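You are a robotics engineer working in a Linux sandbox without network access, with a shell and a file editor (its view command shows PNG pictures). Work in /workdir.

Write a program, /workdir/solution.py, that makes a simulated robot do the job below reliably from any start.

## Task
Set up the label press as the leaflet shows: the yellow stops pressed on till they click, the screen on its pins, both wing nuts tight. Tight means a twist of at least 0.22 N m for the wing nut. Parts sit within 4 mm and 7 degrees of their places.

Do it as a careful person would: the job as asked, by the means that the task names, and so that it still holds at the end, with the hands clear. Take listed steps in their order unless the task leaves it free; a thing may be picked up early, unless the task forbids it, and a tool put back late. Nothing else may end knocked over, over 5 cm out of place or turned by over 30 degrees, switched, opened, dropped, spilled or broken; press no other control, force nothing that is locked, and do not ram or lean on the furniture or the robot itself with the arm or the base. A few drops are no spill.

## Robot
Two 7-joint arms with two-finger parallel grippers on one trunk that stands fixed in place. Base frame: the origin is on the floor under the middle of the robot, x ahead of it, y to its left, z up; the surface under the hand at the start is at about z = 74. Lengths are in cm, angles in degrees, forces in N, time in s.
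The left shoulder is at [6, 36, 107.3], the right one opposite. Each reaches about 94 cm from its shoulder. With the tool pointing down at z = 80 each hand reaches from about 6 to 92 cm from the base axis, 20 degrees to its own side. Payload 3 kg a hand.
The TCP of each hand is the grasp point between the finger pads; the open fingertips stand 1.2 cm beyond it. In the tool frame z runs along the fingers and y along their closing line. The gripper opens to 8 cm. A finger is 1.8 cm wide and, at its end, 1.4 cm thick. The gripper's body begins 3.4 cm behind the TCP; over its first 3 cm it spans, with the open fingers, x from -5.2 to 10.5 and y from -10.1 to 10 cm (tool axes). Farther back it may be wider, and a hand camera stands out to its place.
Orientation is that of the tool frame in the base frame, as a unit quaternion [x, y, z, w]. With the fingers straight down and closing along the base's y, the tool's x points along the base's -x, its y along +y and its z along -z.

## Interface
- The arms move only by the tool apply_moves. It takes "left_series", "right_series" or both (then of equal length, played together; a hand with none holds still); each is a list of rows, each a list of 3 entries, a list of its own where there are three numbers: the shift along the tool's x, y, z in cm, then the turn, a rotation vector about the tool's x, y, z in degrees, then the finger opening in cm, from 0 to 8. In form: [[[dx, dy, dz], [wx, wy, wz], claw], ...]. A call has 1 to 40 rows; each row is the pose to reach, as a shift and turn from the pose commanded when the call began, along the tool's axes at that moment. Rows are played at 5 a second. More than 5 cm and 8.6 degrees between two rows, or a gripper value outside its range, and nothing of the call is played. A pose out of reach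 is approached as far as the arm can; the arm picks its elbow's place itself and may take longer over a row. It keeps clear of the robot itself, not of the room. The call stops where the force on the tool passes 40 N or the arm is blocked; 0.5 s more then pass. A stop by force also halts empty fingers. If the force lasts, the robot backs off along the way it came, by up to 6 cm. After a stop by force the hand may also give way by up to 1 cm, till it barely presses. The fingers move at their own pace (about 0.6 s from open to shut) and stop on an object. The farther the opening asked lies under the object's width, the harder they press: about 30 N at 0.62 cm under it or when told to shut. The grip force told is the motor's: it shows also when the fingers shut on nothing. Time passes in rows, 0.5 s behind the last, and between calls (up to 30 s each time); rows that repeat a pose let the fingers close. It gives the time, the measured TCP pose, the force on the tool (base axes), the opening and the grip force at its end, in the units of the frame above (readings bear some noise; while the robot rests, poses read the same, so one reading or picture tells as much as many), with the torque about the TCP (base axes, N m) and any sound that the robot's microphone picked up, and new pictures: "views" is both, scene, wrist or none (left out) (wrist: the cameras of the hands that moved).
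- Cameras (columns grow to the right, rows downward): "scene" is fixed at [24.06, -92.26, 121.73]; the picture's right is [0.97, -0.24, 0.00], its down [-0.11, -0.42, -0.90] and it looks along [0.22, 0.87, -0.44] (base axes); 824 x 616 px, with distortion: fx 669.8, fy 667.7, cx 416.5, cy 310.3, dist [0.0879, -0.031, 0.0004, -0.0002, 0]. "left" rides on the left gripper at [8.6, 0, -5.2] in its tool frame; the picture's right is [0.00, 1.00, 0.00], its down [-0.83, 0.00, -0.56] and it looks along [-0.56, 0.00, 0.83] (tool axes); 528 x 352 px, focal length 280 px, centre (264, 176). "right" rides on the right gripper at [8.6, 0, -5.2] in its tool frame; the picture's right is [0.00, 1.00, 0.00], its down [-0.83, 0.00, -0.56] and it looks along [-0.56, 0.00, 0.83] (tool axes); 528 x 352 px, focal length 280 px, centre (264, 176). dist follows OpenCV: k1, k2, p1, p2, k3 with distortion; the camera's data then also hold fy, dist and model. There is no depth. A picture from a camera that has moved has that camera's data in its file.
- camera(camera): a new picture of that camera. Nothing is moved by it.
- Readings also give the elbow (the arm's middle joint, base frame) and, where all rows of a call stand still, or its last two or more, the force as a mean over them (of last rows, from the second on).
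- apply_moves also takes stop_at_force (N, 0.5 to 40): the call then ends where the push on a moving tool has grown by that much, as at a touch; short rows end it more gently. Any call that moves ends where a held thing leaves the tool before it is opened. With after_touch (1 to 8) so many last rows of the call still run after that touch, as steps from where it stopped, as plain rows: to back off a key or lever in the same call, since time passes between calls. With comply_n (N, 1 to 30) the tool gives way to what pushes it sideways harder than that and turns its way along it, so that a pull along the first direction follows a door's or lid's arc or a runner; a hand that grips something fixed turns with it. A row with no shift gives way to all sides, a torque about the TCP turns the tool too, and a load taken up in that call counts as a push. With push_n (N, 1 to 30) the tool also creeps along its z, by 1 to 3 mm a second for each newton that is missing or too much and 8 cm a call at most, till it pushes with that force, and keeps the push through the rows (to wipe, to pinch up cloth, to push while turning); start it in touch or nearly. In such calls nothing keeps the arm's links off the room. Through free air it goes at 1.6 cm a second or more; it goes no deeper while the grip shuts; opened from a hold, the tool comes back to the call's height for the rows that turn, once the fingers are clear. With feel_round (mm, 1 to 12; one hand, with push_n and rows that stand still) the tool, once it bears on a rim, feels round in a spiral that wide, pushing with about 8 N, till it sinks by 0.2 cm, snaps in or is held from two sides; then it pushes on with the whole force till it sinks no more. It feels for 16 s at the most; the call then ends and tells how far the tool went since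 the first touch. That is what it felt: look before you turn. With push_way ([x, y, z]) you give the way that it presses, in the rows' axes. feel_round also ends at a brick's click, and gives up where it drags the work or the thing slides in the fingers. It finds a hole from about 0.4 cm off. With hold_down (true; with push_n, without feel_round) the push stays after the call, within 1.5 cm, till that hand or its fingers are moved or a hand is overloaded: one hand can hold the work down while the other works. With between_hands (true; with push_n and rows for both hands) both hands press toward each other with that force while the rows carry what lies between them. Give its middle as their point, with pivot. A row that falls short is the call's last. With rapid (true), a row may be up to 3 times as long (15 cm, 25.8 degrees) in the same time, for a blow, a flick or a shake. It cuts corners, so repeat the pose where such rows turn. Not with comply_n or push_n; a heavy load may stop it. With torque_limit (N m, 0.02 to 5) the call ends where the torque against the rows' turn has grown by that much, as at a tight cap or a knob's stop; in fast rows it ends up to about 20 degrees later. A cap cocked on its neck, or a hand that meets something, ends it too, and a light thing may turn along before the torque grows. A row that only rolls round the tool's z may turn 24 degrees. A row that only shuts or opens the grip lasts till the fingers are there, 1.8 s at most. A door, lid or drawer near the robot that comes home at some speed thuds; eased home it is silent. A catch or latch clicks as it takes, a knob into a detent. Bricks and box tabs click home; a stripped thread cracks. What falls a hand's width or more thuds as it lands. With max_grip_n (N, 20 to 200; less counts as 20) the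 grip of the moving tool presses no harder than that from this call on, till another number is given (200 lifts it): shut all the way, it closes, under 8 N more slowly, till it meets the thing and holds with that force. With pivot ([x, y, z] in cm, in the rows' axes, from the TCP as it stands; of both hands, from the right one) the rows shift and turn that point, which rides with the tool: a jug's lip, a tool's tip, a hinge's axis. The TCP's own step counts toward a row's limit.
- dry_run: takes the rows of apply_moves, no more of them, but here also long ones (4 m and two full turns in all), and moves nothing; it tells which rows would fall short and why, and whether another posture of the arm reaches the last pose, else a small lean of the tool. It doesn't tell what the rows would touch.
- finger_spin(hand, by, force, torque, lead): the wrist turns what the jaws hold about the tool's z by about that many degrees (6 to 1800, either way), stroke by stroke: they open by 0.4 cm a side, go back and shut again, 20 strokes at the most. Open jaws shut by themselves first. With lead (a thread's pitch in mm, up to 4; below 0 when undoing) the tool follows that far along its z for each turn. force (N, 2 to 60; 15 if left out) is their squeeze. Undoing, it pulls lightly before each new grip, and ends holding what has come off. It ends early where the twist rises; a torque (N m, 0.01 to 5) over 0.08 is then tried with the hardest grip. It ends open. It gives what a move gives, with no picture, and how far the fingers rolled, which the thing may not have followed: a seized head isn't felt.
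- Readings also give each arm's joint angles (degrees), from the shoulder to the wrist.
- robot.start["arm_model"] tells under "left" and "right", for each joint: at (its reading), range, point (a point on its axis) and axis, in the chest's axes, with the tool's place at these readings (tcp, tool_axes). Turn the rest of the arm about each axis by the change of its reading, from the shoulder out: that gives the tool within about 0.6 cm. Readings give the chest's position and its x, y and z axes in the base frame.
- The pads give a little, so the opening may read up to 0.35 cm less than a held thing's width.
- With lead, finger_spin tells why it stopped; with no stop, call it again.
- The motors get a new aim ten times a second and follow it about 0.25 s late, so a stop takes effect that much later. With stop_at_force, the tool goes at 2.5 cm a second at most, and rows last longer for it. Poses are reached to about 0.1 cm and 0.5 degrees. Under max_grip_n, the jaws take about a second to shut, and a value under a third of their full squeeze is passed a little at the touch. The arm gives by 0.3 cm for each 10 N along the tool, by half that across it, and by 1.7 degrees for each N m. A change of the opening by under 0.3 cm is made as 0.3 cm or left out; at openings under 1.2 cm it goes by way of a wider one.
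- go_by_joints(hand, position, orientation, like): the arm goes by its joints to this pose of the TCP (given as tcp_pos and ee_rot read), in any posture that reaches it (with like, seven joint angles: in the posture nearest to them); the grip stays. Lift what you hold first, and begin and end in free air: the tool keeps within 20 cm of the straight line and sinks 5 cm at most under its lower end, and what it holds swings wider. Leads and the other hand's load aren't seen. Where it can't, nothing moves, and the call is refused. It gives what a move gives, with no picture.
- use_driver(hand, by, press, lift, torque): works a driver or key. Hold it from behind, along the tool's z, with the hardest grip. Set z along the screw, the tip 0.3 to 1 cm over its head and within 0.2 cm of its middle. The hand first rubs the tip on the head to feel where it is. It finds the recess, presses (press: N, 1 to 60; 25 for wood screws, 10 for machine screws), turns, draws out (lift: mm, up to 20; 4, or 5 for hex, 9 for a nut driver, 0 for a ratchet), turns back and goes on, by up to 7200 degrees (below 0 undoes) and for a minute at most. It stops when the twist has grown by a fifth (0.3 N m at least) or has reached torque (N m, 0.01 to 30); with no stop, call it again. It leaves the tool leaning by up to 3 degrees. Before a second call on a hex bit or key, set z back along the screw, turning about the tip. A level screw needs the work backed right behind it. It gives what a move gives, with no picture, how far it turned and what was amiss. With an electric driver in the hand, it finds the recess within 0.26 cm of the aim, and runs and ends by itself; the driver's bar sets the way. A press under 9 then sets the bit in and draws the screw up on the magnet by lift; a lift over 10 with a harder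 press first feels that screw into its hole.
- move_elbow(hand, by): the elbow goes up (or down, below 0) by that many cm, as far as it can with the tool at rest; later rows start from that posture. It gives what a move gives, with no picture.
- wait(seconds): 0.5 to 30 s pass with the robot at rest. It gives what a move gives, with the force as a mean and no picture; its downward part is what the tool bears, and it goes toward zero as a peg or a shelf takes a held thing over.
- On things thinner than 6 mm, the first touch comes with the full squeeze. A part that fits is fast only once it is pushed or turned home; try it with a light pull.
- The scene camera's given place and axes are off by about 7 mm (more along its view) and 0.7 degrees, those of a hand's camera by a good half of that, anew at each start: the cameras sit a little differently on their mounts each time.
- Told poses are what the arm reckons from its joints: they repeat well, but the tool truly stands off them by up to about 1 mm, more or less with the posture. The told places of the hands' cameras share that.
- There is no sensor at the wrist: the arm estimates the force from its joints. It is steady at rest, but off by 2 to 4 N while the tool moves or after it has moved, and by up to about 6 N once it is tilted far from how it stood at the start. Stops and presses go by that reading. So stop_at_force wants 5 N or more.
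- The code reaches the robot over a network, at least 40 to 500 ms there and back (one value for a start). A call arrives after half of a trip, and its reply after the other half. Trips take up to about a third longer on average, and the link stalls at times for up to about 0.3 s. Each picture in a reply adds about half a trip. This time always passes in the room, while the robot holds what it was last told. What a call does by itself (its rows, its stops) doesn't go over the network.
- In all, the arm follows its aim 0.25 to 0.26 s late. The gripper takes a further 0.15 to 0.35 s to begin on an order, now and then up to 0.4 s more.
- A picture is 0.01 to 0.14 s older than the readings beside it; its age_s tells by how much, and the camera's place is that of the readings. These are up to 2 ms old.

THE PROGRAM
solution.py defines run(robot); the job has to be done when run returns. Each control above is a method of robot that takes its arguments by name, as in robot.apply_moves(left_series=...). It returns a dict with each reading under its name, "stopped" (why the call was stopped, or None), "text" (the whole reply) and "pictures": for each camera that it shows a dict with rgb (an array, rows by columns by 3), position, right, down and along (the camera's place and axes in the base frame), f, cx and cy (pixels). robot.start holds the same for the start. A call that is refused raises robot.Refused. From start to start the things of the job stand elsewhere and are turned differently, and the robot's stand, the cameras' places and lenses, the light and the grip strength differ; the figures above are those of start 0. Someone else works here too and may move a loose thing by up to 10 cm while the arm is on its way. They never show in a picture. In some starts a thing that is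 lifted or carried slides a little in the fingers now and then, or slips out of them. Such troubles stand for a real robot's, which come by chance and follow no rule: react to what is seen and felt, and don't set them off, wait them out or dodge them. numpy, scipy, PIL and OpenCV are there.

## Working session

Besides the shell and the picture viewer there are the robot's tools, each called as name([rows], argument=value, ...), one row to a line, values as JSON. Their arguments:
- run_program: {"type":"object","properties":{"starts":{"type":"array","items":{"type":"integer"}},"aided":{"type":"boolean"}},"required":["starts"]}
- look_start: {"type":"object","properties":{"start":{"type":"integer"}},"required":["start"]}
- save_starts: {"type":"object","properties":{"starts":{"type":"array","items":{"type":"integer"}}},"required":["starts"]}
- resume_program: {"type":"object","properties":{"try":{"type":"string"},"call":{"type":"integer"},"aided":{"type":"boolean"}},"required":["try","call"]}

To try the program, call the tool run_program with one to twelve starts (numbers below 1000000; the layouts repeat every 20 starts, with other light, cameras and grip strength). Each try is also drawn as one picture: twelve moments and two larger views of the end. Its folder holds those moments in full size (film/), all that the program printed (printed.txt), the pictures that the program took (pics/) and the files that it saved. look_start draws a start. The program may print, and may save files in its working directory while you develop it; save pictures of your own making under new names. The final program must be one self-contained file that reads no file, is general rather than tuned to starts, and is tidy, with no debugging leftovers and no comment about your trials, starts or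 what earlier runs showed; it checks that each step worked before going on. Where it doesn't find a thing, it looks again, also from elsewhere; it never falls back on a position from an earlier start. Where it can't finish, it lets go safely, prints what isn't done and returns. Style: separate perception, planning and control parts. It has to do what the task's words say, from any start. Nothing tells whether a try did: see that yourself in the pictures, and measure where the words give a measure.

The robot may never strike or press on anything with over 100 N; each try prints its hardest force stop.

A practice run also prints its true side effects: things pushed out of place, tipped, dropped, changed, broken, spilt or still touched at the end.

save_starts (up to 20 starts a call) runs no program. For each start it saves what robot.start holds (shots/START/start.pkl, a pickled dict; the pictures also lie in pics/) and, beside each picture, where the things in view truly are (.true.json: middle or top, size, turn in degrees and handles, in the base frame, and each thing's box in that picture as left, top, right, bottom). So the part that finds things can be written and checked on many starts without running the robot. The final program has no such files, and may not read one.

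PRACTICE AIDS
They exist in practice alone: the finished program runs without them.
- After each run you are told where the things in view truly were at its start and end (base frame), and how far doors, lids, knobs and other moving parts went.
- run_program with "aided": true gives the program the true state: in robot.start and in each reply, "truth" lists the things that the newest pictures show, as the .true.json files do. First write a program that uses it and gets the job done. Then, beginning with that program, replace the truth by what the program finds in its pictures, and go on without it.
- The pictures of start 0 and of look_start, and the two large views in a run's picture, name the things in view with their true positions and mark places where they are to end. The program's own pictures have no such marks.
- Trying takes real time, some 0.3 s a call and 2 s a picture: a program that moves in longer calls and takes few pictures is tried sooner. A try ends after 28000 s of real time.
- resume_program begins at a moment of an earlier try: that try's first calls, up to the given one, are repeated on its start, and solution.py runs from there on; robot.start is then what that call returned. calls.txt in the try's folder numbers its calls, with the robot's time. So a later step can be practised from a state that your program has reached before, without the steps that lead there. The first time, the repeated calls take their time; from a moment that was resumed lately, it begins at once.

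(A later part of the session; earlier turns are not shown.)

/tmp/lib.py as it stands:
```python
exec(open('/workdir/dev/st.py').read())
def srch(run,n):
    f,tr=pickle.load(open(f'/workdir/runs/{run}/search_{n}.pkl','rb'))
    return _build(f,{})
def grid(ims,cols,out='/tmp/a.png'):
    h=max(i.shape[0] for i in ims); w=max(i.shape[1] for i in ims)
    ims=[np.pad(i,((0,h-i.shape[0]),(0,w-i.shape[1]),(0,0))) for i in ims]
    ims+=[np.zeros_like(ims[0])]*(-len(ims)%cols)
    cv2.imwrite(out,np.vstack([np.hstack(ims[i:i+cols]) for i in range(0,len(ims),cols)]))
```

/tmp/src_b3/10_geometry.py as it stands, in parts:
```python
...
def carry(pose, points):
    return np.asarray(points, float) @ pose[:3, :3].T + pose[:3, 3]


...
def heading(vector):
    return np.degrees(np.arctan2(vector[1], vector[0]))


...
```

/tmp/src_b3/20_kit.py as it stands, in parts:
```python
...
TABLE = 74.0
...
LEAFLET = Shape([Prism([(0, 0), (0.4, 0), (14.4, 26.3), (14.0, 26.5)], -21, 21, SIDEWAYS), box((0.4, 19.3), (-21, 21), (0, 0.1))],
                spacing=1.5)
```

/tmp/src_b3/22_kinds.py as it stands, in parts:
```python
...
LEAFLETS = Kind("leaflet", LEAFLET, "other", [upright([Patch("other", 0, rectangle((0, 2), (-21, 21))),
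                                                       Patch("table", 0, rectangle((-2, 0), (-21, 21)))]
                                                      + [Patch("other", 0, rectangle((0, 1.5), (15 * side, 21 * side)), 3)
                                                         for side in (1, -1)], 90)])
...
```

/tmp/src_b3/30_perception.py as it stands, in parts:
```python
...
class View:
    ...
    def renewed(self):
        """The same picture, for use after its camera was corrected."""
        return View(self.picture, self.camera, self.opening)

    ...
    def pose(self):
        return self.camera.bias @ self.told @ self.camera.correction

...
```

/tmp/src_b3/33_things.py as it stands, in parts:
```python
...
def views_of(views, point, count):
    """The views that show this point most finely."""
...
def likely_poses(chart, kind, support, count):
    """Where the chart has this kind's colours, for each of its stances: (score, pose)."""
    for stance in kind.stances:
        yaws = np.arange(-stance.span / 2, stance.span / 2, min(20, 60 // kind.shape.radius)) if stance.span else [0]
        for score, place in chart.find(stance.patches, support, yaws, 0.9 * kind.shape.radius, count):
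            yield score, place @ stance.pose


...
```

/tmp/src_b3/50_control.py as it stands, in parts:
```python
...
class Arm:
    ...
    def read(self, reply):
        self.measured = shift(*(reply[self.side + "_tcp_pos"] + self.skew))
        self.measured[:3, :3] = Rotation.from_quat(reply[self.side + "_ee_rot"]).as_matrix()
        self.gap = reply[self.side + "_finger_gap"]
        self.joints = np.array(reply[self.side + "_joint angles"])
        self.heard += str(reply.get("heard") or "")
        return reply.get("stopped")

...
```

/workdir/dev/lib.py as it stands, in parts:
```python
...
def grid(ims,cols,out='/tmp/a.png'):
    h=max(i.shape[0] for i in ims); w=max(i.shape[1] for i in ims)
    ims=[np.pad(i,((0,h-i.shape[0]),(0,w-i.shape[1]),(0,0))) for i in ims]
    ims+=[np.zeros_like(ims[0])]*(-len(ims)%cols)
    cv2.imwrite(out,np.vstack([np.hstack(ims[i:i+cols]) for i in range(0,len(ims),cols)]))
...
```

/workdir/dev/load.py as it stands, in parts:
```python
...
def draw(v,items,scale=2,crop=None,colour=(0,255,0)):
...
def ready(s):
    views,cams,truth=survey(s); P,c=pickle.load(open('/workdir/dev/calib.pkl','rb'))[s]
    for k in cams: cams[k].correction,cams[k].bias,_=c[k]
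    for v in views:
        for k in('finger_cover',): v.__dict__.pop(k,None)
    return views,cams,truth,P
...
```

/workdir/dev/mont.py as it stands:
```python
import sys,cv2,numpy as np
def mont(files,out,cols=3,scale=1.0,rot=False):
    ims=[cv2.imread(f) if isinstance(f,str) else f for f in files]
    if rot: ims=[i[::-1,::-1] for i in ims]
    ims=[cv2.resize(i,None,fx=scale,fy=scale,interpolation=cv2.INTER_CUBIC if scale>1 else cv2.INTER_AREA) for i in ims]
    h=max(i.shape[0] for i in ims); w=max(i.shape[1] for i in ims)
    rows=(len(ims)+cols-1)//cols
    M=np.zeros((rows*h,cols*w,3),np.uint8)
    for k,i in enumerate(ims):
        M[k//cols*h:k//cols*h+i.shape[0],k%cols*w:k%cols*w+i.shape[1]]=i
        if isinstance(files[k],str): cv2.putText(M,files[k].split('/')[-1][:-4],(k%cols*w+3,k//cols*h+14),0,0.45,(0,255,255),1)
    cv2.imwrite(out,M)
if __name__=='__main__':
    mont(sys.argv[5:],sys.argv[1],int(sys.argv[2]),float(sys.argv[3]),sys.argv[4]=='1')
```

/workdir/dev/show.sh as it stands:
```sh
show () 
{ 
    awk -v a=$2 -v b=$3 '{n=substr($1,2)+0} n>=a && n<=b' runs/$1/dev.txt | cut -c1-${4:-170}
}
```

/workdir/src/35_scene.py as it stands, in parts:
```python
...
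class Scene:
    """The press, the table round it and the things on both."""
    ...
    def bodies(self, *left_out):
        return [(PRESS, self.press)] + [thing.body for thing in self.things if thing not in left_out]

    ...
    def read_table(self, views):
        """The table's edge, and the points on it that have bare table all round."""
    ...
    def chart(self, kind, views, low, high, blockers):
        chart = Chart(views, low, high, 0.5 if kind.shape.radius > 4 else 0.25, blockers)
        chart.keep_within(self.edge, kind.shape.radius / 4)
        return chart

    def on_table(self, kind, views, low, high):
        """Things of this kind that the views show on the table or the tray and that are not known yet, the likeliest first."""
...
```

```bash
cd /workdir; . dev/show.sh; show 038_start30 365 470 170 | head -70; ls runs/038_start53 runs/038_start30 | head -70; cat dev/st.py dev/load.py | head -60
```

```text
[367] confirm True  [(0.75, array([0.07, 0.1 ]))]
[367] == checkpoint step 8
[367] next_transfer washer   right [ 55.4 -44.   76.4] yaw -89 pitch 0 c2 -> [51.9  2.1 81.6] yaw 0 pitch 0 c0 FINAL
[369] recheck washer q 0.90 cert 0.0 [ 55.35 -44.03  75.31] None
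[373] lower 8.0 short 0.44 miss [ 0.01 -0.07] F [-0.8  0.5 -0.4]
[375] set_opening 0.0 gap 2.0 grip 36.3
[376] take in hand off nominal [ 0.05 -0.   -0.04]
[377]   ! apply_moves stopped in row 10 (right hand): the held thing left the tool; the commanded pose is now the measured one 
[377] t: 1167.7 left_tcp_pos: [41.78, 57.91, 103.05] left_ee_rot: [0.0, 1.0, -0.001, 0.004] left_ft_force: [-1.3, -2.0, 1.4] left_ft_torque: [0.19, -0.04, 0.07] left_fing
[377] right FELL SHORT at [ 54.1 -26.8  84.4] yaw -56 pitch -0 goal [52.   2.1 87.5] yaw 0 pitch -0 22 joints [ 44.  17. -31. 138.  18.  28.  54.] [ 11.  14.  -0. 139.  -
[378] mount SETBACK the washer is not where it was
[378] advance SETBACK the washer is not where it was
[382] look_near washer [ 54.09 -26.79  75.  ] True [array([ 55.23, -38.6 ,  75.31]), array([ 54.01, -26.58,  74.11])]
[382] next_transfer washer   right [ 55.2 -38.6  76.4] yaw 1 pitch 0 c2 -> [51.9  2.1 81.6] yaw 90 pitch 0 c0 FINAL
[382] cramped UNWIND right [ 52.  -38.3  94. ] yaw 80 pitch -8 [ 38.  -4. -42. 144.   8.  38. -91.] [ -5.  -3.   1. 144.  13.  39. -94.]
[386] recheck washer q 0.80 cert 0.0 [ 55.22 -38.6   75.31] None
[390] lower 8.0 short 0.40 miss [0.03 0.02] F [-0.7 -0.6  1.9]
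[392] set_opening 0.0 gap 2.06 grip 35.9
[393] take in hand off nominal [ 0.04 -0.   -0.06]
[394]   ! apply_moves stopped in row 9 (right hand): the held thing left the tool; the commanded pose is now the measured one 
[394] t: 1206.7 left_tcp_pos: [41.78, 57.99, 103.04] left_ee_rot: [0.0, 1.0, -0.001, 0.004] left_ft_force: [0.9, 1.2, -2.0] left_ft_torque: [-0.19, 0.01, -0.11] left_fing
[394] right FELL SHORT at [ 54.1 -24.8  84.4] yaw 31 pitch 0 goal [51.9  2.1 87.5] yaw 90 pitch -0 20 joints [ 10.  15.   3. 138.  -2.  27. -16.] [ 13.  15.  -0. 139.  -1
[395] mount SETBACK the washer is not where it was
[395] advance SETBACK the washer is not where it was
[401] look_near washer [ 54.09 -24.83  75.  ] True [array([ 54.01, -26.58,  74.11]), array([ 53.68, -29.26,  74.82])]
[401] next_transfer washer   left [ 53.1 -29.4  75.8] yaw -1 pitch -34 c83 -> [62.  15.1 75.3] yaw -1 pitch 2 c0 
[404] recheck washer q 0.44 cert 0.0 [ 53.6  -29.26  74.82] None
[408] lower 8.0 short 0.53 miss [ 0.01 -0.02] F [-1.3 -2.9 -0.6]
[410] set_opening 0.0 gap 0.0 grip 27.8
[413] take SETBACK the washer is not where it was
[413] advance SETBACK the washer is not where it was
[419] look_near washer [ 53.71 -29.27  74.75] True [array([ 54.01, -26.58,  74.11]), array([ 53.77, -28.38,  74.11])]
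[419] next_transfer washer  ROUGH left [ 53.2 -28.4  75.5] yaw 180 pitch 14 c76 -> [62.5 15.1 75.5] yaw -0 pitch 14 c20 
[422] recheck washer q 0.74 cert 0.0 [ 53.69 -28.5   74.11] None
[426] lower 8.0 short 0.44 miss [-0.14  0.  ] F [-1.8 -0.9  1.4]
[428] set_opening 0.0 gap 0.0 grip 28.1
[431] take SETBACK the washer is not where it was
[431] advance SETBACK the washer is not where it was
[436] look_near washer [ 53.71 -28.49  74.16] True [array([ 54.01, -26.58,  74.11]), array([ 53.73, -28.49,  74.11])]
[436] next_transfer washer  ROUGH left [ 53.2 -28.5  75.5] yaw 0 pitch -14 c91 -> [61.4 14.8 75.5] yaw 30 pitch -14 c22 
[439] recheck washer q 0.63 cert 0.0 [ 53.89 -28.52  74.11] None
[443] lower 8.0 short 0.37 miss [ 0.15 -0.02] F [-2.1 -1.3  6.9]
[445] set_opening 0.0 gap 0.0 grip 27.4
[448] take SETBACK the washer is not where it was
[448] advance SETBACK the washer is not where it was
[453] look_near washer [ 53.77 -28.47  74.29] True [array([ 54.01, -26.58,  74.11]), array([ 53.72, -29.  ,  74.11])]
[453] next_transfer washer  ROUGH left [ 53.1 -29.   75.5] yaw 180 pitch 14 c95 -> [62.5 15.1 75.5] yaw -0 pitch 14 c20 
[456] recheck washer q 0.80 cert 0.0 [ 53.66 -29.04  74.11] None
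[460] lower 8.0 short 0.48 miss [ 0.01 -0.04] F [-1.  -1.9  1. ]
[462] set_opening 0.0 gap 0.0 grip 28.0
[465] take SETBACK the washer is not where it was
[465] advance SETBACK the washer is not where it was
[470] look_near washer [ 53.68 -29.03  74.17] True [array([ 54.01, -26.58,  74.11]), array([ 53.72, -28.99,  74.11])]
[470] next_transfer washer  ROUGH left [ 53.1 -29.   75.5] yaw 0 pitch -14 c110 -> [61.4 14.8 75.5] yaw 30 pitch -14 c22 
runs/038_start30:
calls.txt
dev.txt
film
film.png
fits.pkl
pics
printed.txt
solution.py
state_1001.pkl
state_101.pkl
state_1019.pkl
state_1037.pkl
state_1057.pkl
state_208.pkl
state_276.pkl
state_294.pkl
state_312.pkl
state_332.pkl
state_349.pkl
state_367.pkl
state_54.pkl
state_752.pkl
state_785.pkl
state_902.pkl

runs/038_start53:
calls.txt
dev.txt
film
film.png
fits.pkl
pics
printed.txt
solution.py
state_100.pkl
state_148.pkl
state_192.pkl
state_210.pkl
state_228.pkl
state_478.pkl
state_495.pkl
state_513.pkl
state_550.pkl
state_56.pkl
exec(open('/workdir/dev/load.py').read())
exec(open('/workdir/dev/harness.py').read().replace("open('dev.txt','w')","open('/dev/null','w')"))
class _R: pass
ROB=_R()
def topview(place,out='/tmp/a.png',marks=()):
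    sc=place.scene; r=Relief(sc); im=cv2.applyColorMap(np.uint8(np.clip((r.levels[0]-TABLE)*18,0,255)),cv2.COLORMAP_TURBO)
    for p in sc.bare: cv2.circle(im,tuple(map(int,r.cells(p)[::-1])),1,(255,255,255),-1)
    cv2.polylines(im,[np.int32(r.cells(sc.edge)[:,::-1])],True,(0,255,0))
    for p in marks: cv2.circle(im,tuple(map(int,r.cells(np.array(p))[::-1])),6,(255,0,255),2)
    cv2.imwrite(out,im[::-1,::-1]); return im[::-1,::-1].copy()
import sys,pickle,glob,json,time
sys.path.insert(0,'/workdir/dev')
from mont import mont
for _f in sorted(glob.glob('/workdir/src/*.py')): exec(compile(open(_f).read(),_f,'exec'))
np.set_printoptions(precision=3,suppress=True,linewidth=170)
def pic(path):
    d=json.load(open(path+'.json')); d['rgb']=cv2.imread(path+'.png')[:,:,::-1].copy(); return d
def draw(v,items,scale=2,crop=None,colour=(0,255,0)):
    im=cv2.resize(v.rgb[:,:,::-1],None,fx=scale,fy=scale,interpolation=cv2.INTER_CUBIC); pts=[]
    for shape,T in items:
        eye=carry(inverse(T),v.pose[:3,3]); S=shape.outline(eye); S=S[~shape.hides(S[:,:3],eye)]
        p,z=v.project(carry(T,S[:,:3])); p=p[(z>1)&(np.abs(p)<2000).all(1)]; pts.append(p)
        for q in p: cv2.circle(im,tuple(((q+.5)*scale*16-8).astype(int)),16,colour,-1,cv2.LINE_AA,4)
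    if crop and len(pts[0]):
        c=((pts[0].min(0)+pts[0].max(0))/2*scale); im=cv2.getRectSubPix(im,(crop,crop),(float(c[0]),float(c[1])))
    return im[::-1,::-1].copy()
def cam0(side):
    c=Camera(); k={'right':(-0.079,0.456,0.051,-0.395,0.003,0.277),'left':(0.078,-0.157,-0.267,0.098,-0.014,0.132)}[side]
    c.correction=shift(*k[:3])@turn(*k[3:]); return c
def ortho(v,T,xs,ys,ppc,grid=1.0):
    """plane z=0 of T; x right, y up"""
    gx,gy=np.meshgrid(np.arange(xs[0],xs[1],1/ppc),np.arange(ys[1],ys[0],-1/ppc))
    p=v.project(carry(T,np.dstack([gx,gy,0*gx])))[0].astype(np.float32)
    im=cv2.remap(np.ascontiguousarray(v.rgb[:,:,::-1]),p[...,0],p[...,1],cv2.INTER_CUBIC); o=im.copy()
    for x in np.arange(np.ceil(xs[0]),xs[1],grid): c=int(round((x-xs[0])*ppc)); cv2.line(o,(c,0),(c,9999),(255,0,255) if x==0 else (255,255,255),1)
    for y in np.arange(np.ceil(ys[0]),ys[1],grid): c=int(round((ys[1]-y)*ppc)); cv2.line(o,(0,c),(9999,c),(255,0,255) if y==0 else (255,255,255),1)
    return cv2.addWeighted(im,.7,o,.3,0)
def survey(s,run=None):
    f=sorted(glob.glob(f'/workdir/runs/{run or "*"}_start{s}/log.pkl'))[-1]
    log,truth=pickle.load(open(f,'rb')); cams={'left':Camera(),'right':Camera()}; views=[]
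    for side,tag,gap,p,_,_ in log:
        v=View(p,cams[side],gap); v.side,v.tag=side,tag; views.append(v)
    for k,c in cams.items(): c.table_colour=table_colour([v for v in views if v.side==k and v.tag=='survey'])
    return views,cams,truth
def classes(v):
    col={'table':(120,60,0),'red':(0,0,255),'wood':(30,90,150),'yellow':(0,255,255),'green':(0,200,0),'pale':(255,255,255),'dark':(255,0,255)}
    return np.clip(sum(m.astype(np.float32)[...,None]*col[k] for k,m in v.masks.items() if k in col),0,255).astype(np.uint8)
def ready(s):
    views,cams,truth=survey(s); P,c=pickle.load(open('/workdir/dev/calib.pkl','rb'))[s]
    for k in cams: cams[k].correction,cams[k].bias,_=c[k]
    for v in views:
        for k in('finger_cover',): v.__dict__.pop(k,None)
    return views,cams,truth,P
SH={'yellow lay stop':'stop','white platen':'platen','rubber screen rest':'rest','printing screen':'screen','clamp bar':'bar','thick washer':'washer','wing nut':'nut','counterweight':'weight','ink pot':'pot','squeegee':'squeegee'}
def true_pose(t):
    k=SH[t['name']]; x,y,z=t['centre']; a=t['yaw']; f=t['foot_top_z'][0]
    if k=='stop': return flat_pose(x,y,z,a)@turn(x=90)@shift(z=-1.09)
    if k=='nut': return flat_pose(x,y,74.75,a)@turn(x=90)@shift(z=-1.03)
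    return flat_pose(x,y,f,a+90)
def fits(run):
```

```bash
cd /workdir; . dev/show.sh; show 038_start30 100 210 210 | grep -v "t: \|advance SET\|take SET" | head -60; sed -n 1,185p src/10_geometry.py
```

```text
[101] == checkpoint step 1
[101] next_transfer yellow stop   right [ 28.3 -38.7  75.5] yaw -34 pitch 40 c20 -> [ 58.  -52.9  75.6] yaw 30 pitch 10 c11 
[103] recheck yellow stop q 0.74 cert 1.0 [ 27.73 -38.53  74.68] None
[103] cramped UNWIND right [ 35.3 -36.3  89.2] yaw -164 pitch -8 [  30.  -24.  -36.  169.  -25.   41. -178.] [  -0.  -20.    0.  170.   -3.   38. -193.]
[106] right FELL SHORT at [ 31.4 -38.5  83.5] yaw -17 pitch 0 goal [ 28.3 -38.7  81.5] yaw -34 pitch 40 37 joints [-64. -67.  92. 174.  90.  67. -40.] [ -5. -14.  -0. 182.   1.  12.  10.]
[106] cramped UNWIND right [ 31.4 -38.5  83.5] yaw -17 pitch 0 [-64. -67.  92. 174.  90.  67. -40.] [ -5. -14.  -0. 182.   1.  12.  10.]
[106] cramped UNWIND right [ 31.4 -38.5  83.5] yaw -17 pitch 0 [-64. -67.  92. 174.  90.  67. -40.] [ -5. -14.  -0. 182.   1.  12.  10.]
[109] right FELL SHORT at [ 31.3 -39.   83.4] yaw -32 pitch -0 goal [ 28.3 -38.7  81.5] yaw -34 pitch 40 24 joints [-64. -67.  93. 174.  90.  66. -25.] [ -7. -14.   0. 182.  -1.  12.  26.]
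[109] next_transfer yellow stop   right [ 28.3 -38.7  75.5] yaw -34 pitch 40 c35 -> [ 58.  -52.9  75.6] yaw 30 pitch 10 c11 
[109] cramped UNWIND right [ 31.3 -39.   83.4] yaw -32 pitch -0 [-64. -67.  93. 174.  90.  66. -25.] [ -7. -14.   0. 182.  -1.  12.  26.]
[113] recheck yellow stop q 0.82 cert 1.7 [ 27.74 -38.46  74.68] None
[113] cramped UNWIND right [ 35.2 -36.4  89.2] yaw -164 pitch -8 [  31.  -24.  -37.  169.  -26.   42. -177.] [  -0.  -21.    0.  170.   -3.   38. -193.]
[116] right FELL SHORT at [ 31.3 -38.6  83.4] yaw -18 pitch 0 goal [ 28.3 -38.7  81.5] yaw -34 pitch 40 37 joints [-64. -67.  93. 174.  90.  67. -39.] [ -6. -14.  -0. 182.   0.  12.  12.]
[116] cramped UNWIND right [ 31.3 -38.6  83.4] yaw -18 pitch 0 [-64. -67.  93. 174.  90.  67. -39.] [ -6. -14.  -0. 182.   0.  12.  12.]
[116] cramped UNWIND right [ 31.3 -38.6  83.4] yaw -18 pitch 0 [-64. -67.  93. 174.  90.  67. -39.] [ -6. -14.  -0. 182.   0.  12.  12.]
[119] right FELL SHORT at [ 31.3 -38.9  83.6] yaw -33 pitch 0 goal [ 28.3 -38.7  81.5] yaw -34 pitch 40 24 joints [-64. -68.  93. 174.  90.  68. -24.] [ -7. -14.   0. 181.  -1.  13.  27.]
[119] next_transfer yellow stop   right [ 28.3 -38.7  75.5] yaw -34 pitch 40 c50 -> [ 58.  -52.9  75.6] yaw 30 pitch 10 c11 
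[119] cramped UNWIND right [ 31.3 -38.9  83.6] yaw -33 pitch 0 [-64. -68.  93. 174.  90.  68. -24.] [ -7. -14.   0. 181.  -1.  13.  27.]
[122] right FELL SHORT at [ 31.3 -39.1  83.4] yaw -34 pitch -0 goal [ 28.3 -38.7  81.5] yaw -34 pitch 40 24 joints [-65. -67.  93. 174.  90.  67. -24.] [ -7. -14.   0. 182.  -0.  12.  28.]
[122] cramped UNWIND right [ 31.3 -39.1  83.4] yaw -34 pitch -0 [-65. -67.  93. 174.  90.  67. -24.] [ -7. -14.   0. 182.  -0.  12.  28.]
[122] cramped UNWIND right [ 31.3 -39.1  83.4] yaw -34 pitch -0 [-65. -67.  93. 174.  90.  67. -24.] [ -7. -14.   0. 182.  -0.  12.  28.]
[125] right FELL SHORT at [ 31.3 -39.1  83.4] yaw -35 pitch -0 goal [ 28.3 -38.7  81.5] yaw -34 pitch 40 24 joints [-65. -66.  93. 174.  90.  66. -24.] [ -7. -14.  -0. 182.   0.  12.  27.]
[125] next_transfer yellow stop   right [ 28.3 -38.7  75.5] yaw -34 pitch 40 c65 -> [ 58.  -52.9  75.6] yaw 30 pitch 10 c11 
[125] cramped UNWIND right [ 31.3 -39.1  83.4] yaw -35 pitch -0 [-65. -66.  93. 174.  90.  66. -24.] [ -7. -14.  -0. 182.   0.  12.  27.]
[128] right FELL SHORT at [ 31.3 -39.   83.5] yaw -34 pitch 0 goal [ 28.3 -38.7  81.5] yaw -34 pitch 40 24 joints [-65. -67.  93. 174.  90.  67. -24.] [ -7. -14.  -0. 182.   1.  12.  27.]
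[128] cramped UNWIND right [ 31.3 -39.   83.5] yaw -34 pitch 0 [-65. -67.  93. 174.  90.  67. -24.] [ -7. -14.  -0. 182.   1.  12.  27.]
[128] cramped UNWIND right [ 31.3 -39.   83.5] yaw -34 pitch 0 [-65. -67.  93. 174.  90.  67. -24.] [ -7. -14.  -0. 182.   1.  12.  27.]
[131] right FELL SHORT at [ 31.4 -39.   83.5] yaw -35 pitch 0 goal [ 28.3 -38.7  81.5] yaw -34 pitch 40 24 joints [-65. -67.  92. 174.  90.  67. -23.] [ -7. -14.  -0. 181.   0.  13.  28.]
[131] next_transfer yellow stop   right [ 28.3 -38.7  75.5] yaw -34 pitch 40 c80 -> [ 58.  -52.9  75.6] yaw 30 pitch 10 c11 
[131] cramped UNWIND right [ 31.4 -39.   83.5] yaw -35 pitch 0 [-65. -67.  92. 174.  90.  67. -23.] [ -7. -14.  -0. 181.   0.  13.  28.]
[134] right FELL SHORT at [ 31.4 -39.   83.5] yaw -35 pitch 0 goal [ 28.3 -38.7  81.5] yaw -34 pitch 40 24 joints [-65. -67.  92. 174.  90.  67. -24.] [ -7. -14.  -0. 181.   1.  12.  27.]
[134] cramped UNWIND right [ 31.4 -39.   83.5] yaw -35 pitch 0 [-65. -67.  92. 174.  90.  67. -24.] [ -7. -14.  -0. 181.   1.  12.  27.]
[134] cramped UNWIND right [ 31.4 -39.   83.5] yaw -35 pitch 0 [-65. -67.  92. 174.  90.  67. -24.] [ -7. -14.  -0. 181.   1.  12.  27.]
[137] right FELL SHORT at [ 31.3 -39.   83.4] yaw -35 pitch 0 goal [ 28.3 -38.7  81.5] yaw -34 pitch 40 24 joints [-65. -68.  93. 174.  90.  67. -24.] [ -7. -13.   0. 181.   0.  12.  28.]
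[137] next_transfer yellow stop   right [ 28.3 -38.7  75.5] yaw -34 pitch 40 c95 -> [ 58.  -52.9  75.6] yaw 30 pitch 10 c11 
[137] cramped UNWIND right [ 31.3 -39.   83.4] yaw -35 pitch 0 [-65. -68.  93. 174.  90.  67. -24.] [ -7. -13.   0. 181.   0.  12.  28.]
[140] right FELL SHORT at [ 31.3 -39.1  83.4] yaw -35 pitch 0 goal [ 28.3 -38.7  81.5] yaw -34 pitch 40 24 joints [-65. -67.  93. 174.  90.  66. -24.] [ -7. -14.   0. 181.   0.  12.  28.]
[140] cramped UNWIND right [ 31.3 -39.1  83.4] yaw -35 pitch 0 [-65. -67.  93. 174.  90.  66. -24.] [ -7. -14.   0. 181.   0.  12.  28.]
[140] cramped UNWIND right [ 31.3 -39.1  83.4] yaw -35 pitch 0 [-65. -67.  93. 174.  90.  66. -24.] [ -7. -14.   0. 181.   0.  12.  28.]
[143] right FELL SHORT at [ 31.3 -39.   83.5] yaw -34 pitch 0 goal [ 28.3 -38.7  81.5] yaw -34 pitch 40 24 joints [-65. -67.  93. 174.  90.  67. -24.] [ -7. -14.  -0. 181.   1.  13.  27.]
[143] next_transfer yellow stop   right [ 28.3 -38.7  75.5] yaw -34 pitch 40 c110 -> [ 58.  -52.9  75.6] yaw 30 pitch 10 c11 
[143] cramped UNWIND right [ 31.3 -39.   83.5] yaw -34 pitch 0 [-65. -67.  93. 174.  90.  67. -24.] [ -7. -14.  -0. 181.   1.  13.  27.]
[146] right FELL SHORT at [ 31.4 -39.   83.5] yaw -35 pitch 0 goal [ 28.3 -38.7  81.5] yaw -34 pitch 40 24 joints [-65. -66.  93. 174.  90.  66. -23.] [ -7. -14.  -0. 181.   1.  12.  28.]
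[146] cramped UNWIND right [ 31.4 -39.   83.5] yaw -35 pitch 0 [-65. -66.  93. 174.  90.  66. -23.] [ -7. -14.  -0. 181.   1.  12.  28.]
[146] cramped UNWIND right [ 31.4 -39.   83.5] yaw -35 pitch 0 [-65. -66.  93. 174.  90.  66. -23.] [ -7. -14.  -0. 181.   1.  12.  28.]
[149] right FELL SHORT at [ 31.3 -39.1  83.4] yaw -34 pitch 0 goal [ 28.3 -38.7  81.5] yaw -34 pitch 40 24 joints [-65. -67.  93. 174.  90.  66. -24.] [ -7. -14.  -0. 181.   0.  12.  27.]
[149] next_transfer yellow stop   right [ 28.3 -38.7  75.5] yaw -34 pitch 40 c125 -> [ 58.  -52.9  75.6] yaw 30 pitch 10 c11 
[149] cramped UNWIND right [ 31.3 -39.1  83.4] yaw -34 pitch 0 [-65. -67.  93. 174.  90.  66. -24.] [ -7. -14.  -0. 181.   0.  12.  27.]
[152] right FELL SHORT at [ 31.3 -39.   83.4] yaw -35 pitch -0 goal [ 28.3 -38.7  81.5] yaw -34 pitch 40 24 joints [-65. -66.  93. 174.  90.  66. -23.] [ -7. -13.   0. 182.  -0.  12.  28.]
[152] cramped UNWIND right [ 31.3 -39.   83.4] yaw -35 pitch -0 [-65. -66.  93. 174.  90.  66. -23.] [ -7. -13.   0. 182.  -0.  12.  28.]
[152] cramped UNWIND right [ 31.3 -39.   83.4] yaw -35 pitch -0 [-65. -66.  93. 174.  90.  66. -23.] [ -7. -13.   0. 182.  -0.  12.  28.]
[155] right FELL SHORT at [ 31.4 -38.9  83.5] yaw -35 pitch 0 goal [ 28.3 -38.7  81.5] yaw -34 pitch 40 24 joints [-65. -67.  93. 174.  90.  67. -23.] [ -6. -14.  -0. 181.   1.  12.  28.]
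[155] next_transfer yellow stop   left [ 28.1 -38.   75.5] yaw -124 pitch -20 c134 -> [40.4 19.1 75.5] yaw 180 pitch -20 c9 
[155] cramped UNWIND right [ 31.4 -38.9  83.5] yaw -35 pitch 0 [-65. -67.  93. 174.  90.  67. -23.] [ -6. -14.  -0. 181.   1.  12.  28.]
[163] recheck yellow stop q 0.91 cert 7.2 [ 27.83 -38.46  74.68] None
[166] lower 8.0 short 0.03 miss [-0.05 -0.01] F [-1.   0.   0.2]
[167] set_opening 0.0 gap 1.3 grip 36.0
[168] take in hand off nominal [ 0.01 -0.    0.06]
[170] lower 8.0 short 0.13 miss [ 0.02 -0.02] F [ 0.7 -2.4 -1.2]
[173] next_transfer yellow stop   right [39.2 19.  75.6] yaw 180 pitch 52 c7 -> [40.8 18.8 75.9] yaw 165 pitch -33 c7 

# ======================================================================================
# Geometry
# ======================================================================================

AHEAD, ACROSS, UP = np.eye(3)


def shift(x=0.0, y=0.0, z=0.0):
    pose = np.eye(4)
    pose[:3, 3] = x, y, z
    return pose


def turn(x=0.0, y=0.0, z=0.0):
    """The pose that turns by this rotation vector."""
    pose = np.eye(4)
    pose[:3, :3] = cv2.Rodrigues(np.radians([float(x), float(y), float(z)]))[0]
    return pose


def flat_pose(x, y, z, yaw=0.0):
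    return shift(x, y, z) @ turn(z=yaw)


def inverse(pose):
    result = np.eye(4)
    result[:3, :3] = pose[:3, :3].T
    result[:3, 3] = -pose[:3, :3].T @ pose[:3, 3]
    return result


def carry(pose, points):
    return np.asarray(points, float) @ pose[:3, :3].T + pose[:3, 3]


def rotation_vector(pose):
    return Rotation.from_matrix(pose[:3, :3]).as_rotvec(degrees=True)


def heading(vector):
    return np.degrees(np.arctan2(vector[1], vector[0]))


def wrap(angle, period=360.0):
    return (angle + period / 2) % period - period / 2


def unit(vector):
    return vector / np.linalg.norm(vector, axis=-1, keepdims=True)


def circle(radius, count):
    angles = np.linspace(0, 2 * np.pi, count, endpoint=False)
    return radius * np.c_[np.cos(angles), np.sin(angles)]


def spread(start, end, spacing):
    """Even steps from start to end, none longer than the spacing."""
    return np.linspace(start, end, max(1, int(np.ceil(np.linalg.norm(np.subtract(end, start)) / spacing))) + 1)


def line_samples(start, end, spacing):
    """Points along a line, clear of its ends, with their directions."""
    count = int(np.clip(np.linalg.norm(end - start) / spacing + 0.37, 3, 24))
    steps = (np.arange(count)[:, None] + 0.75) / (count + 0.5)
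    return np.c_[start + steps * (end - start), np.tile(unit(end - start), (count, 1))]


def ring_samples(x, y, z, radius, spacing):
    """Points round a level circle, with their directions."""
    way = circle(1.0, int(np.clip(2 * np.pi * radius / spacing + 0.37, 12, 48)))
    level = np.zeros(len(way))
    return np.c_[way * radius + (x, y), level + z, -way[:, 1], way[:, 0], level]


class Prism:
    """A convex, anticlockwise polygon drawn out along the z axis of its own frame."""

    def __init__(self, polygon, low, high, frame=np.eye(4)):
        self.polygon, self.low, self.high, self.frame = np.array(polygon, float), low, high, frame
        sides = unit(np.roll(self.polygon, -1, axis=0) - self.polygon)
        outward = np.c_[sides[:, 1], -sides[:, 0]]
        normals = np.vstack([np.c_[outward, np.zeros(len(sides))], UP, -UP])
        offsets = np.r_[(outward * self.polygon).sum(1), high, -low]
        self.normals = normals @ frame[:3, :3].T
        self.offsets = offsets + self.normals @ frame[:3, 3]
        self.corners = carry(frame, [(x, y, z) for z in (low, high) for x, y in self.polygon])

    def distance(self, points):
        """Signed distance, never more than the true one."""
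        return (points @ self.normals.T - self.offsets).max(-1)

    def hides(self, points, eye):
        """Which points lie behind or inside the prism for this eye."""
        depth = points @ self.normals.T - self.offsets + 0.015
        rate = (eye - points) @ self.normals.T
        crossing = -depth / np.where(np.abs(rate) < 1e-9, 1e-9, rate)
        enters = np.where(rate < 0, crossing, 0).max(1)
        leaves = np.where(rate >= 0, crossing, 1).min(1)
        return np.maximum(enters, 0) < leaves

    def outline(self, eye, spacing):
        count = len(self.polygon)
        bottom, top = self.corners[:count], self.corners[count:]
        pairs = [*zip(bottom, np.roll(bottom, -1, axis=0)), *zip(top, np.roll(top, -1, axis=0))]
        if count == 4:
            pairs += zip(bottom, top)
        return np.vstack([line_samples(a, b, spacing) for a, b in pairs])

    def skin(self, spacing):
        """Points all over the surface."""
        ring = np.vstack([spread(a, b, spacing)[:-1] for a, b in zip(self.polygon, np.roll(self.polygon, -1, axis=0))])
        grid = np.array(list(itertools.product(*map(spread, ring.min(0), ring.max(0), [spacing] * 2))))
        sides = carry(self.frame, [(x, y, z) for z in spread(self.low, self.high, spacing) for x, y in ring])
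        ends = carry(self.frame, [(x, y, z) for z in (self.low, self.high) for x, y in grid])
        return np.vstack([sides, ends[self.distance(ends) < 1e-6]])


class Cylinder(Prism):
    """Upright, with its lower and upper rims bevelled."""

    def __init__(self, x, y, radius, low, high, bevels=(0.0, 0.0)):
        super().__init__(circle(radius, 16) + (x, y), low, high)
        self.centre, self.radius = np.array([x, y]), radius
        self.wall = low + bevels[0], high - bevels[1]
        self.rings = [(z, radius) for z in self.wall]
        sides, offsets = self.normals[:16], self.offsets[:16]
        for bevel, end, way in zip(bevels, (low, high), (-1, 1)):
            if bevel:
                self.rings.append((end, radius - bevel))
                self.normals = np.vstack([self.normals, (sides + way * UP) / np.sqrt(2)])
                self.offsets = np.r_[self.offsets, (offsets + way * end - bevel) / np.sqrt(2)]

    def outline(self, eye, spacing):
        parts = [ring_samples(*self.centre, z, radius, spacing) for z, radius in self.rings]
        away = eye[:2] - self.centre
        aside = np.arccos(min(1.0, self.radius / (np.linalg.norm(away) + 1e-9)))
        for angle in np.arctan2(away[1], away[0]) + np.array([aside, -aside]):
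            foot = self.centre + self.radius * np.array([np.cos(angle), np.sin(angle)])
            parts.append(line_samples(np.r_[foot, self.wall[0]], np.r_[foot, self.wall[1]], spacing))
        return np.vstack(parts)


def rectangle(xs, ys):
    (x0, x1), (y0, y1) = sorted(xs), sorted(ys)
    return np.array([(x0, y0), (x1, y0), (x1, y1), (x0, y1)], float)


def box(xs, ys, zs):
    return Prism(rectangle(xs, ys), *zs)


class Shape:
    """Solids, the rims (x, y, z, radius) of their holes, and the hollows that other things can stand in."""

    def __init__(self, solids, rims=(), spacing=0.3, hollows=()):
        self.solids, self.rims, self.spacing, self.hollows = list(solids), list(rims), spacing, hollows
        self.corners = np.vstack([solid.corners for solid in self.solids])
        self.middle = (self.corners.min(0) + self.corners.max(0)) / 2
        self.radius = np.linalg.norm(self.corners - self.middle, axis=1).max()

    def outline(self, eye):
        """Points on the edges, each with its direction."""
        return np.vstack([solid.outline(eye, self.spacing) for solid in self.solids]
                         + [ring_samples(*rim, self.spacing / 2) for rim in self.rims])

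    def hides(self, points, eye):
        rays = points - eye
        nearest = np.clip(rays @ (self.middle - eye) / (rays ** 2).sum(1), 0, 1)[:, None] * rays + eye
        hidden = np.linalg.norm(nearest - self.middle, axis=1) < self.radius
        if hidden.any():
            hidden[hidden] = np.any([solid.hides(points[hidden], eye) for solid in self.solids], axis=0)
        return hidden

    def distance(self, points):
        solid = np.min([solid.distance(points) for solid in self.solids], axis=0)
        return np.max([solid] + [-hollow.distance(points) for hollow in self.hollows], axis=0)

    def skin(self, spacing):
        return np.vstack([solid.skin(spacing) for solid in self.solids])

    def bottom(self, pose):
        return carry(pose, self.corners)[:, 2].min()
```

```bash
cd /workdir; grep -n "def drag" -A22 /tmp/src_b3/54_fitter.py; . dev/show.sh; show 038_start53 228 300 190 | head -40; cat dev/regress.py dev/offplan.py
```

```text
141:    def drag(self, transfer):
142-        """Draws a thing into the open, where it has to be found anew."""
143-        hold, arm = transfer.take, transfer.take.arm
144-        move, arm.opening = transfer.give.tool @ inverse(hold.tool), hold.opening
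145-        self.place.go(arm, shift(z=self.HOVER) @ drawn_back(hold.tool))
146-        if arm.lower(drawn_back(hold.tool), self.TOUCH, slow=0) < 0.4:
147-            beyond = [] if hold.grip else path_between(hold.tool, shift(z=-0.8) @ hold.tool, step=0.15)
148-            arm.probe(path_between(arm.pose, hold.tool, step=0.2) + beyond, self.TOUCH)
149-            if hold.grip:
150-                arm.set_opening(0)
151-                arm.play(path_between(arm.pose, shift(z=0.1) @ move @ arm.pose, step=0.3), stop_at_force=20)
152-                arm.set_opening(hold.opening)
153-            else:
154-                arm.play([arm.pose] * 4 + path_between(arm.pose, move @ arm.pose, step=0.3), push_n=self.TOUCH)
155-            arm.pose = arm.measured.copy()
156-            arm.play(path_between(arm.pose, drawn_back(arm.pose, 1.0), step=0.4))
157-        raise Lost(transfer.thing, carry(move, transfer.thing.middle))
158-
159-    def check_grip(self):
160-        """Makes sure that the fingers still hold something."""
161-        load, arm = self.load, self.load.hold.arm
162-        if arm.gap < 0.25:
163-            self.load = None
[228] confirm True  [(0.62, array([ 0.01, -0.03]))]
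[228] == checkpoint step 5
[228] next_transfer rubber rest DRAG TOUCH right [70.6 -4.9 77.6] yaw 16 pitch 0 c26 -> [68.7 -0.3 77.6] yaw 16 pitch 0 c26 
[235] advance SETBACK the rubber rest is not where it was
[239] look_near rubber rest [70.85 -6.57 75.15] True [array([71.84, -8.85, 75.15])]
[239] next_transfer rubber rest DRAG TOUCH left [70.8 -4.9 77.6] yaw 16 pitch 0 c26 -> [68.2  1.6 77.6] yaw 16 pitch 0 c26 
[247] advance SETBACK the rubber rest is not where it was
[252] look_near rubber rest [70.5  -5.62 75.15] True [array([71.72, -8.55, 75.15])]
[252] next_transfer rubber rest DRAG TOUCH right [68.2 -5.1 77.6] yaw 40 pitch 0 c28 -> [65.5  1.4 77.6] yaw 40 pitch 0 c28 
[259] advance SETBACK the rubber rest is not where it was
[263] look_near rubber rest [70.38 -5.32 75.15] True [array([71.75, -8.49, 75.15])]
[263] next_transfer rubber rest DRAG TOUCH left [68.2 -5.1 77.6] yaw 40 pitch 0 c28 -> [67.1 -2.3 77.6] yaw 40 pitch 0 c28 
[271] advance SETBACK the rubber rest is not where it was
[276] look_near rubber rest [71.18 -7.11 75.15] True [array([71.57, -8.26, 75.15])]
[276] next_transfer rubber rest DRAG TOUCH right [71.1 -8.4 77.6] yaw 16 pitch 0 c30 -> [69.2 -3.8 77.6] yaw 16 pitch 0 c30 
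[282] set_opening 0.0 gap 0.0 grip 17.5
[283] advance SETBACK the rubber rest is not where it was
[287] look_near rubber rest [70.61 -5.95 75.15] True [array([71.6 , -8.2 , 75.15])]
[287] next_transfer rubber rest DRAG TOUCH left [67.8 -5.  77.6] yaw -136 pitch -0 c28 -> [65.9 -0.4 77.6] yaw -136 pitch -0 c28 
[295] advance SETBACK the rubber rest is not where it was
[300] look_near rubber rest [70.65 -5.89 75.15] True [array([71.52, -8.13, 75.15])]
[300] next_transfer rubber rest DRAG TOUCH left [69.7 -3.8 77.6] yaw 16 pitch 0 c28 -> [67.8  0.8 77.6] yaw 16 pitch 0 c28 
import os; os.environ['OMP_NUM_THREADS']=os.environ['OPENBLAS_NUM_THREADS']='1'
exec(open('/workdir/dev/load.py').read())
cv2.setNumThreads(1)
from multiprocessing import Pool
def one(s):
    views,cams,truth,P=ready(s); sc=Scene(P); t0=time.time(); sc.survey([v.renewed() for v in views if v.tag=='survey']); o=[]
    for kind in Scene.ORDER:
        if sc.missing(kind): o.append(f'MISSING {kind.name}')
    for t in sc.things:
        c=[q['centre'] for q in truth if t.kind.name.split()[-1] in q['name'] and 'centre' in q]
        if t.kind.grips and c:
            d=np.linalg.norm(np.array(c)-t.middle,axis=1).min()
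            if d>.55 or t.quality<.45 or t.askew: o.append(f"{t.kind.name} d{d:.1f} q{t.quality:.2f}{' askew'*t.askew}")
        if t.kind is NUTS and abs(t.pose[2,2])>.5: o.append(f'nut up {t.pose[2,2]:.1f}')
    pickle.dump((P,[(t.kind.name,t.pose) for t in sc.things],[c.solids[0].polygon for c,_ in sc.clutter],sc.edge,sc.bare),open(f'/tmp/scene{s}.pkl','wb'))
    return s,f'{time.time()-t0:.0f}s',o
for r in Pool(2).map(one,list(map(int,sys.argv[1:])) or range(20),1): print(*r)
exec(open('/workdir/dev/load.py').read())
K={k.name:k for k in Scene.ORDER}
class R: pass
def setup(s):
    P,th,cl,edge,bare=pickle.load(open(f'/tmp/scene{s}.pkl','rb')); sc=Scene(P); sc.edge,sc.bare=edge,bare
    sc.things=[Thing(K[n],T) for n,T in th]; sc.clutter=[(Shape([Prism(c,0,13)]),shift(z=TABLE)) for c in cl]
    r=R(); r.start=pickle.load(open(f'/workdir/shots/{s}/start.pkl','rb'))
    truth=survey(s)[2]
    for t in sc.loose(STOPS):
        tr=min([q for q in truth if 'stop' in q['name']],key=lambda q:np.linalg.norm(t.middle-q['centre']))
        if abs(wrap(heading(t.pose[:,2])-tr['yaw']+90))>90: t.pose=t.pose@STOPS.reverse
    return sc,[Arm(r,'left'),Arm(r,'right')]
if __name__=='__main__':
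  for s in map(int,sys.argv[1:]):
    sc,arms=setup(s); o=[]; t0=time.time()
    for seat in SEATS:
        th=sc.loose(seat.kind)[0]; x=seat.kind.name.split()[-1][:3]+':'
        for n in range(6):
            tr=next_transfer(sc,arms,sc.loose(seat.kind),sc.press@seat.pose,[])
            if tr and tr.dragged: x+='DRAG'+str(carry(inverse(sc.press),tr.thing.middle)[:2].round()); th=tr.thing; break
            if tr: th=tr.thing; x+='~'*tr.take.grip.rough+(th.kind is not seat.kind)*f'({th.kind.name})'
            if tr is None: x+='NONE'+str(carry(inverse(sc.press),th.middle)[:2].round()); break
            p=split_turn(tr.take.tool)[1][1]
            x+=tr.take.arm.side[0].upper()+(f'/' if p>5 else '\\' if p<-5 else '')+(f'{tr.take.cost:.0f}' if tr.take.cost>7 else '')+(f'>{tr.give.cost:.0f}' if tr.give.cost>7 else '')
            T=tr.give.tool@inverse(tr.give.grip.pose)
            if tr.final: break
            T=come_to_rest(th.kind,T,TABLE)
            th.pose=T; sc.things.remove(th); sc.things.insert(0,th)
        th.pose,th.seat=sc.press@seat.pose,seat; o.append(x)
    print(s,*o,f'{time.time()-t0:.0f}s',flush=True)
```

```bash
cd /workdir; cat > /tmp/l1.py <<'E'
exec(open('/workdir/dev/lib.py').read())
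for s in range(20):
    views,cams,truth,P=ready(s); sc=Scene(P); vs=[v.renewed() for v in views if v.tag=='survey']
    sc.read_table(vs)
    ch=sc.chart(LEAFLETS,vs,sc.low,sc.high,sc.bodies())
    c=list(likely_poses(ch,LEAFLETS,TABLE,3))
    f=sc.on_table(LEAFLETS,vs,sc.low,sc.high)
    tr=[t for t in truth if 'leaf' in t['name'] or 'card' in t['name'] or 'sheet' in t['name']]
    print(s,[(round(float(a),2),b[:2,3].round(0),round(heading(b[:,0]))) for a,b in c[:2]],[(round(t.quality,2),t.pose[:2,3].round(1),round(heading(t.pose[:,0]))) for t in f[:1]],[(t['name'],t.get('centre'),t.get('yaw'),t.get('size')) for t in tr][:1], 'edge',sc.edge[:,0].max().round(),flush=True)
E
python3 /tmp/l1.py; ls runs/038_start53/pics | head -5
```

```text
0 [(0.67, array([67., -6.]), 3), (0.57, array([ 44., -50.]), 1)] [(np.float64(0.68), array([66.6, -5.6]), 2)] [('label press leaflet', [76.1, -5.4, 87.3], -88.0, [42.0, 19.3, 26.5])] edge 92.0
1 [(0.68, array([ 68., -40.]), 5), (0.68, array([84.,  3.]), -7)] [(np.float64(0.14), array([ 67.3, -40.2]), 5)] [] edge 103.0
2 [(0.69, array([ 81., -22.]), 1), (0.57, array([54., 33.]), 7)] [(np.float64(0.06), array([54.2, 33.7]), 5)] [] edge 102.0
3 [(0.67, array([70., 10.]), 5), (0.6, array([30., 26.]), -1)] [(np.float64(0.79), array([69.5,  9.4]), 5)] [] edge 92.0
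4 [(0.66, array([64., -5.]), 3), (0.58, array([ 64., -41.]), -3)] [(np.float64(0.66), array([63.4, -4.7]), 4)] [] edge 92.0
5 [(0.67, array([70.,  7.]), 5), (0.59, array([68., 31.]), 3)] [(np.float64(0.81), array([69.5,  7.1]), 5)] [] edge 92.0
6 [(0.69, array([81., 10.]), 15), (0.6, array([ 89., -15.]), 19)] [(np.float64(0.0), array([81.4,  9.6]), 15)] [] edge 103.0
7 [(0.7, array([73., 13.]), -5), (0.6, array([ 60., -37.]), -1)] [(np.float64(0.74), array([72.4, 12.6]), -5)] [] edge 97.0
8 [(0.7, array([81.,  9.]), 3), (0.58, array([ 43., -20.]), 17)] [(np.float64(0.08), array([ 42.4, -20.5]), 18)] [] edge 102.0
9 [(0.7, array([83., -7.]), -3), (0.58, array([ 66., -65.]), 41)] [(np.float64(0.02), array([ 66.7, -65.1]), 42)] [] edge 103.0
10 [(0.69, array([69.,  8.]), -1), (0.56, array([ 33., -24.]), 17)] [(np.float64(0.8), array([68.6,  8.2]), -1)] [] edge 92.0
11 [(0.67, array([ 78., -11.]), -5), (0.62, array([44., 30.]), -21)] [(np.float64(0.06), array([42.9, 30.6]), -20)] [] edge 103.0
12 [(0.68, array([87., 15.]), -3), (0.6, array([ 83., -21.]), -7)] [(np.float64(0.11), array([50.4, 34.3]), -8)] [] edge 101.0
13 [(0.71, array([ 78., -20.]), 1), (0.57, array([ 67., -65.]), 41)] [(np.float64(0.05), array([ 67.4, -65. ]), 42)] [] edge 101.0
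14 [(0.7, array([ 80., -20.]), 5), (0.56, array([ 85., -48.]), 13)] [(np.float64(0.03), array([ 65.4, -65.3]), 41)] [] edge 102.0
15 [(0.7, array([71.,  3.]), -1), (0.59, array([51., 40.]), -39)] [(np.float64(0.79), array([70.9,  3. ]), -1)] [] edge 97.0
16 [(0.7, array([82., -8.]), 1), (0.58, array([ 86., -46.]), 43)] [(np.float64(0.03), array([42. , 27.6]), 12)] [] edge 102.0
17 [(0.67, array([74., -2.]), 3), (0.58, array([37., 10.]), -5)] [(np.float64(0.14), array([37.3,  9.1]), -4)] [] edge 97.0
18 [(0.71, array([74., -7.]), -3), (0.55, array([ 79., -34.]), 17)] [(np.float64(0.02), array([36.7, 49.2]), -2)] [('label press leaflet', [83.2, -7.6, 87.3], -93.0, [42.0, 19.3, 26.5])] edge 97.0
19 [(0.69, array([79.,  1.]), -3), (0.64, array([ 74., -36.]), -13)] [(np.float64(0.25), array([ 74.3, -35.5]), -14)] [] edge 102.0
000_left.json
000_left.png
000_right.json
000_right.png
000_scene.json
```

```bash
cd /workdir; cat > /tmp/l2.py <<'E'
exec(open('/workdir/dev/lib.py').read())
ims=[]
for s in (13,18,3):
    views,cams,truth,P=ready(s); sc=Scene(P); vs=[v.renewed() for v in views if v.tag=='survey']
    sc.read_table(vs)
    ch=sc.chart(LEAFLETS,vs,sc.low,sc.high,sc.bodies())
    sco,T=list(likely_poses(ch,LEAFLETS,TABLE,3))[0]
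    print(carry(T,LEAFLET.middle))
    vv=sorted(vs,key=lambda v:np.linalg.norm(v.pose[:2,3]-T[:2,3]))
    print([bool(views_of([v],carry(T,LEAFLET.middle),1)) for v in vv])
    for v in (vv[0],vv[1],vv[4]): ims.append(draw(v,[(LEAFLET,T)],scale=1))
grid(ims,3)
E
python3 /tmp/l2.py
```

```text
[ 88.12 -19.79  87.25]
[False, False, False, False, False, False, False, False, False, False, False, False]
[83.67 -7.55 87.25]
[False, False, False, False, False, False, False, False, False, False, False, False]
[79.16 10.36 87.25]
[True, False, True, False, False, False, False, False, False, False, False, False]
```

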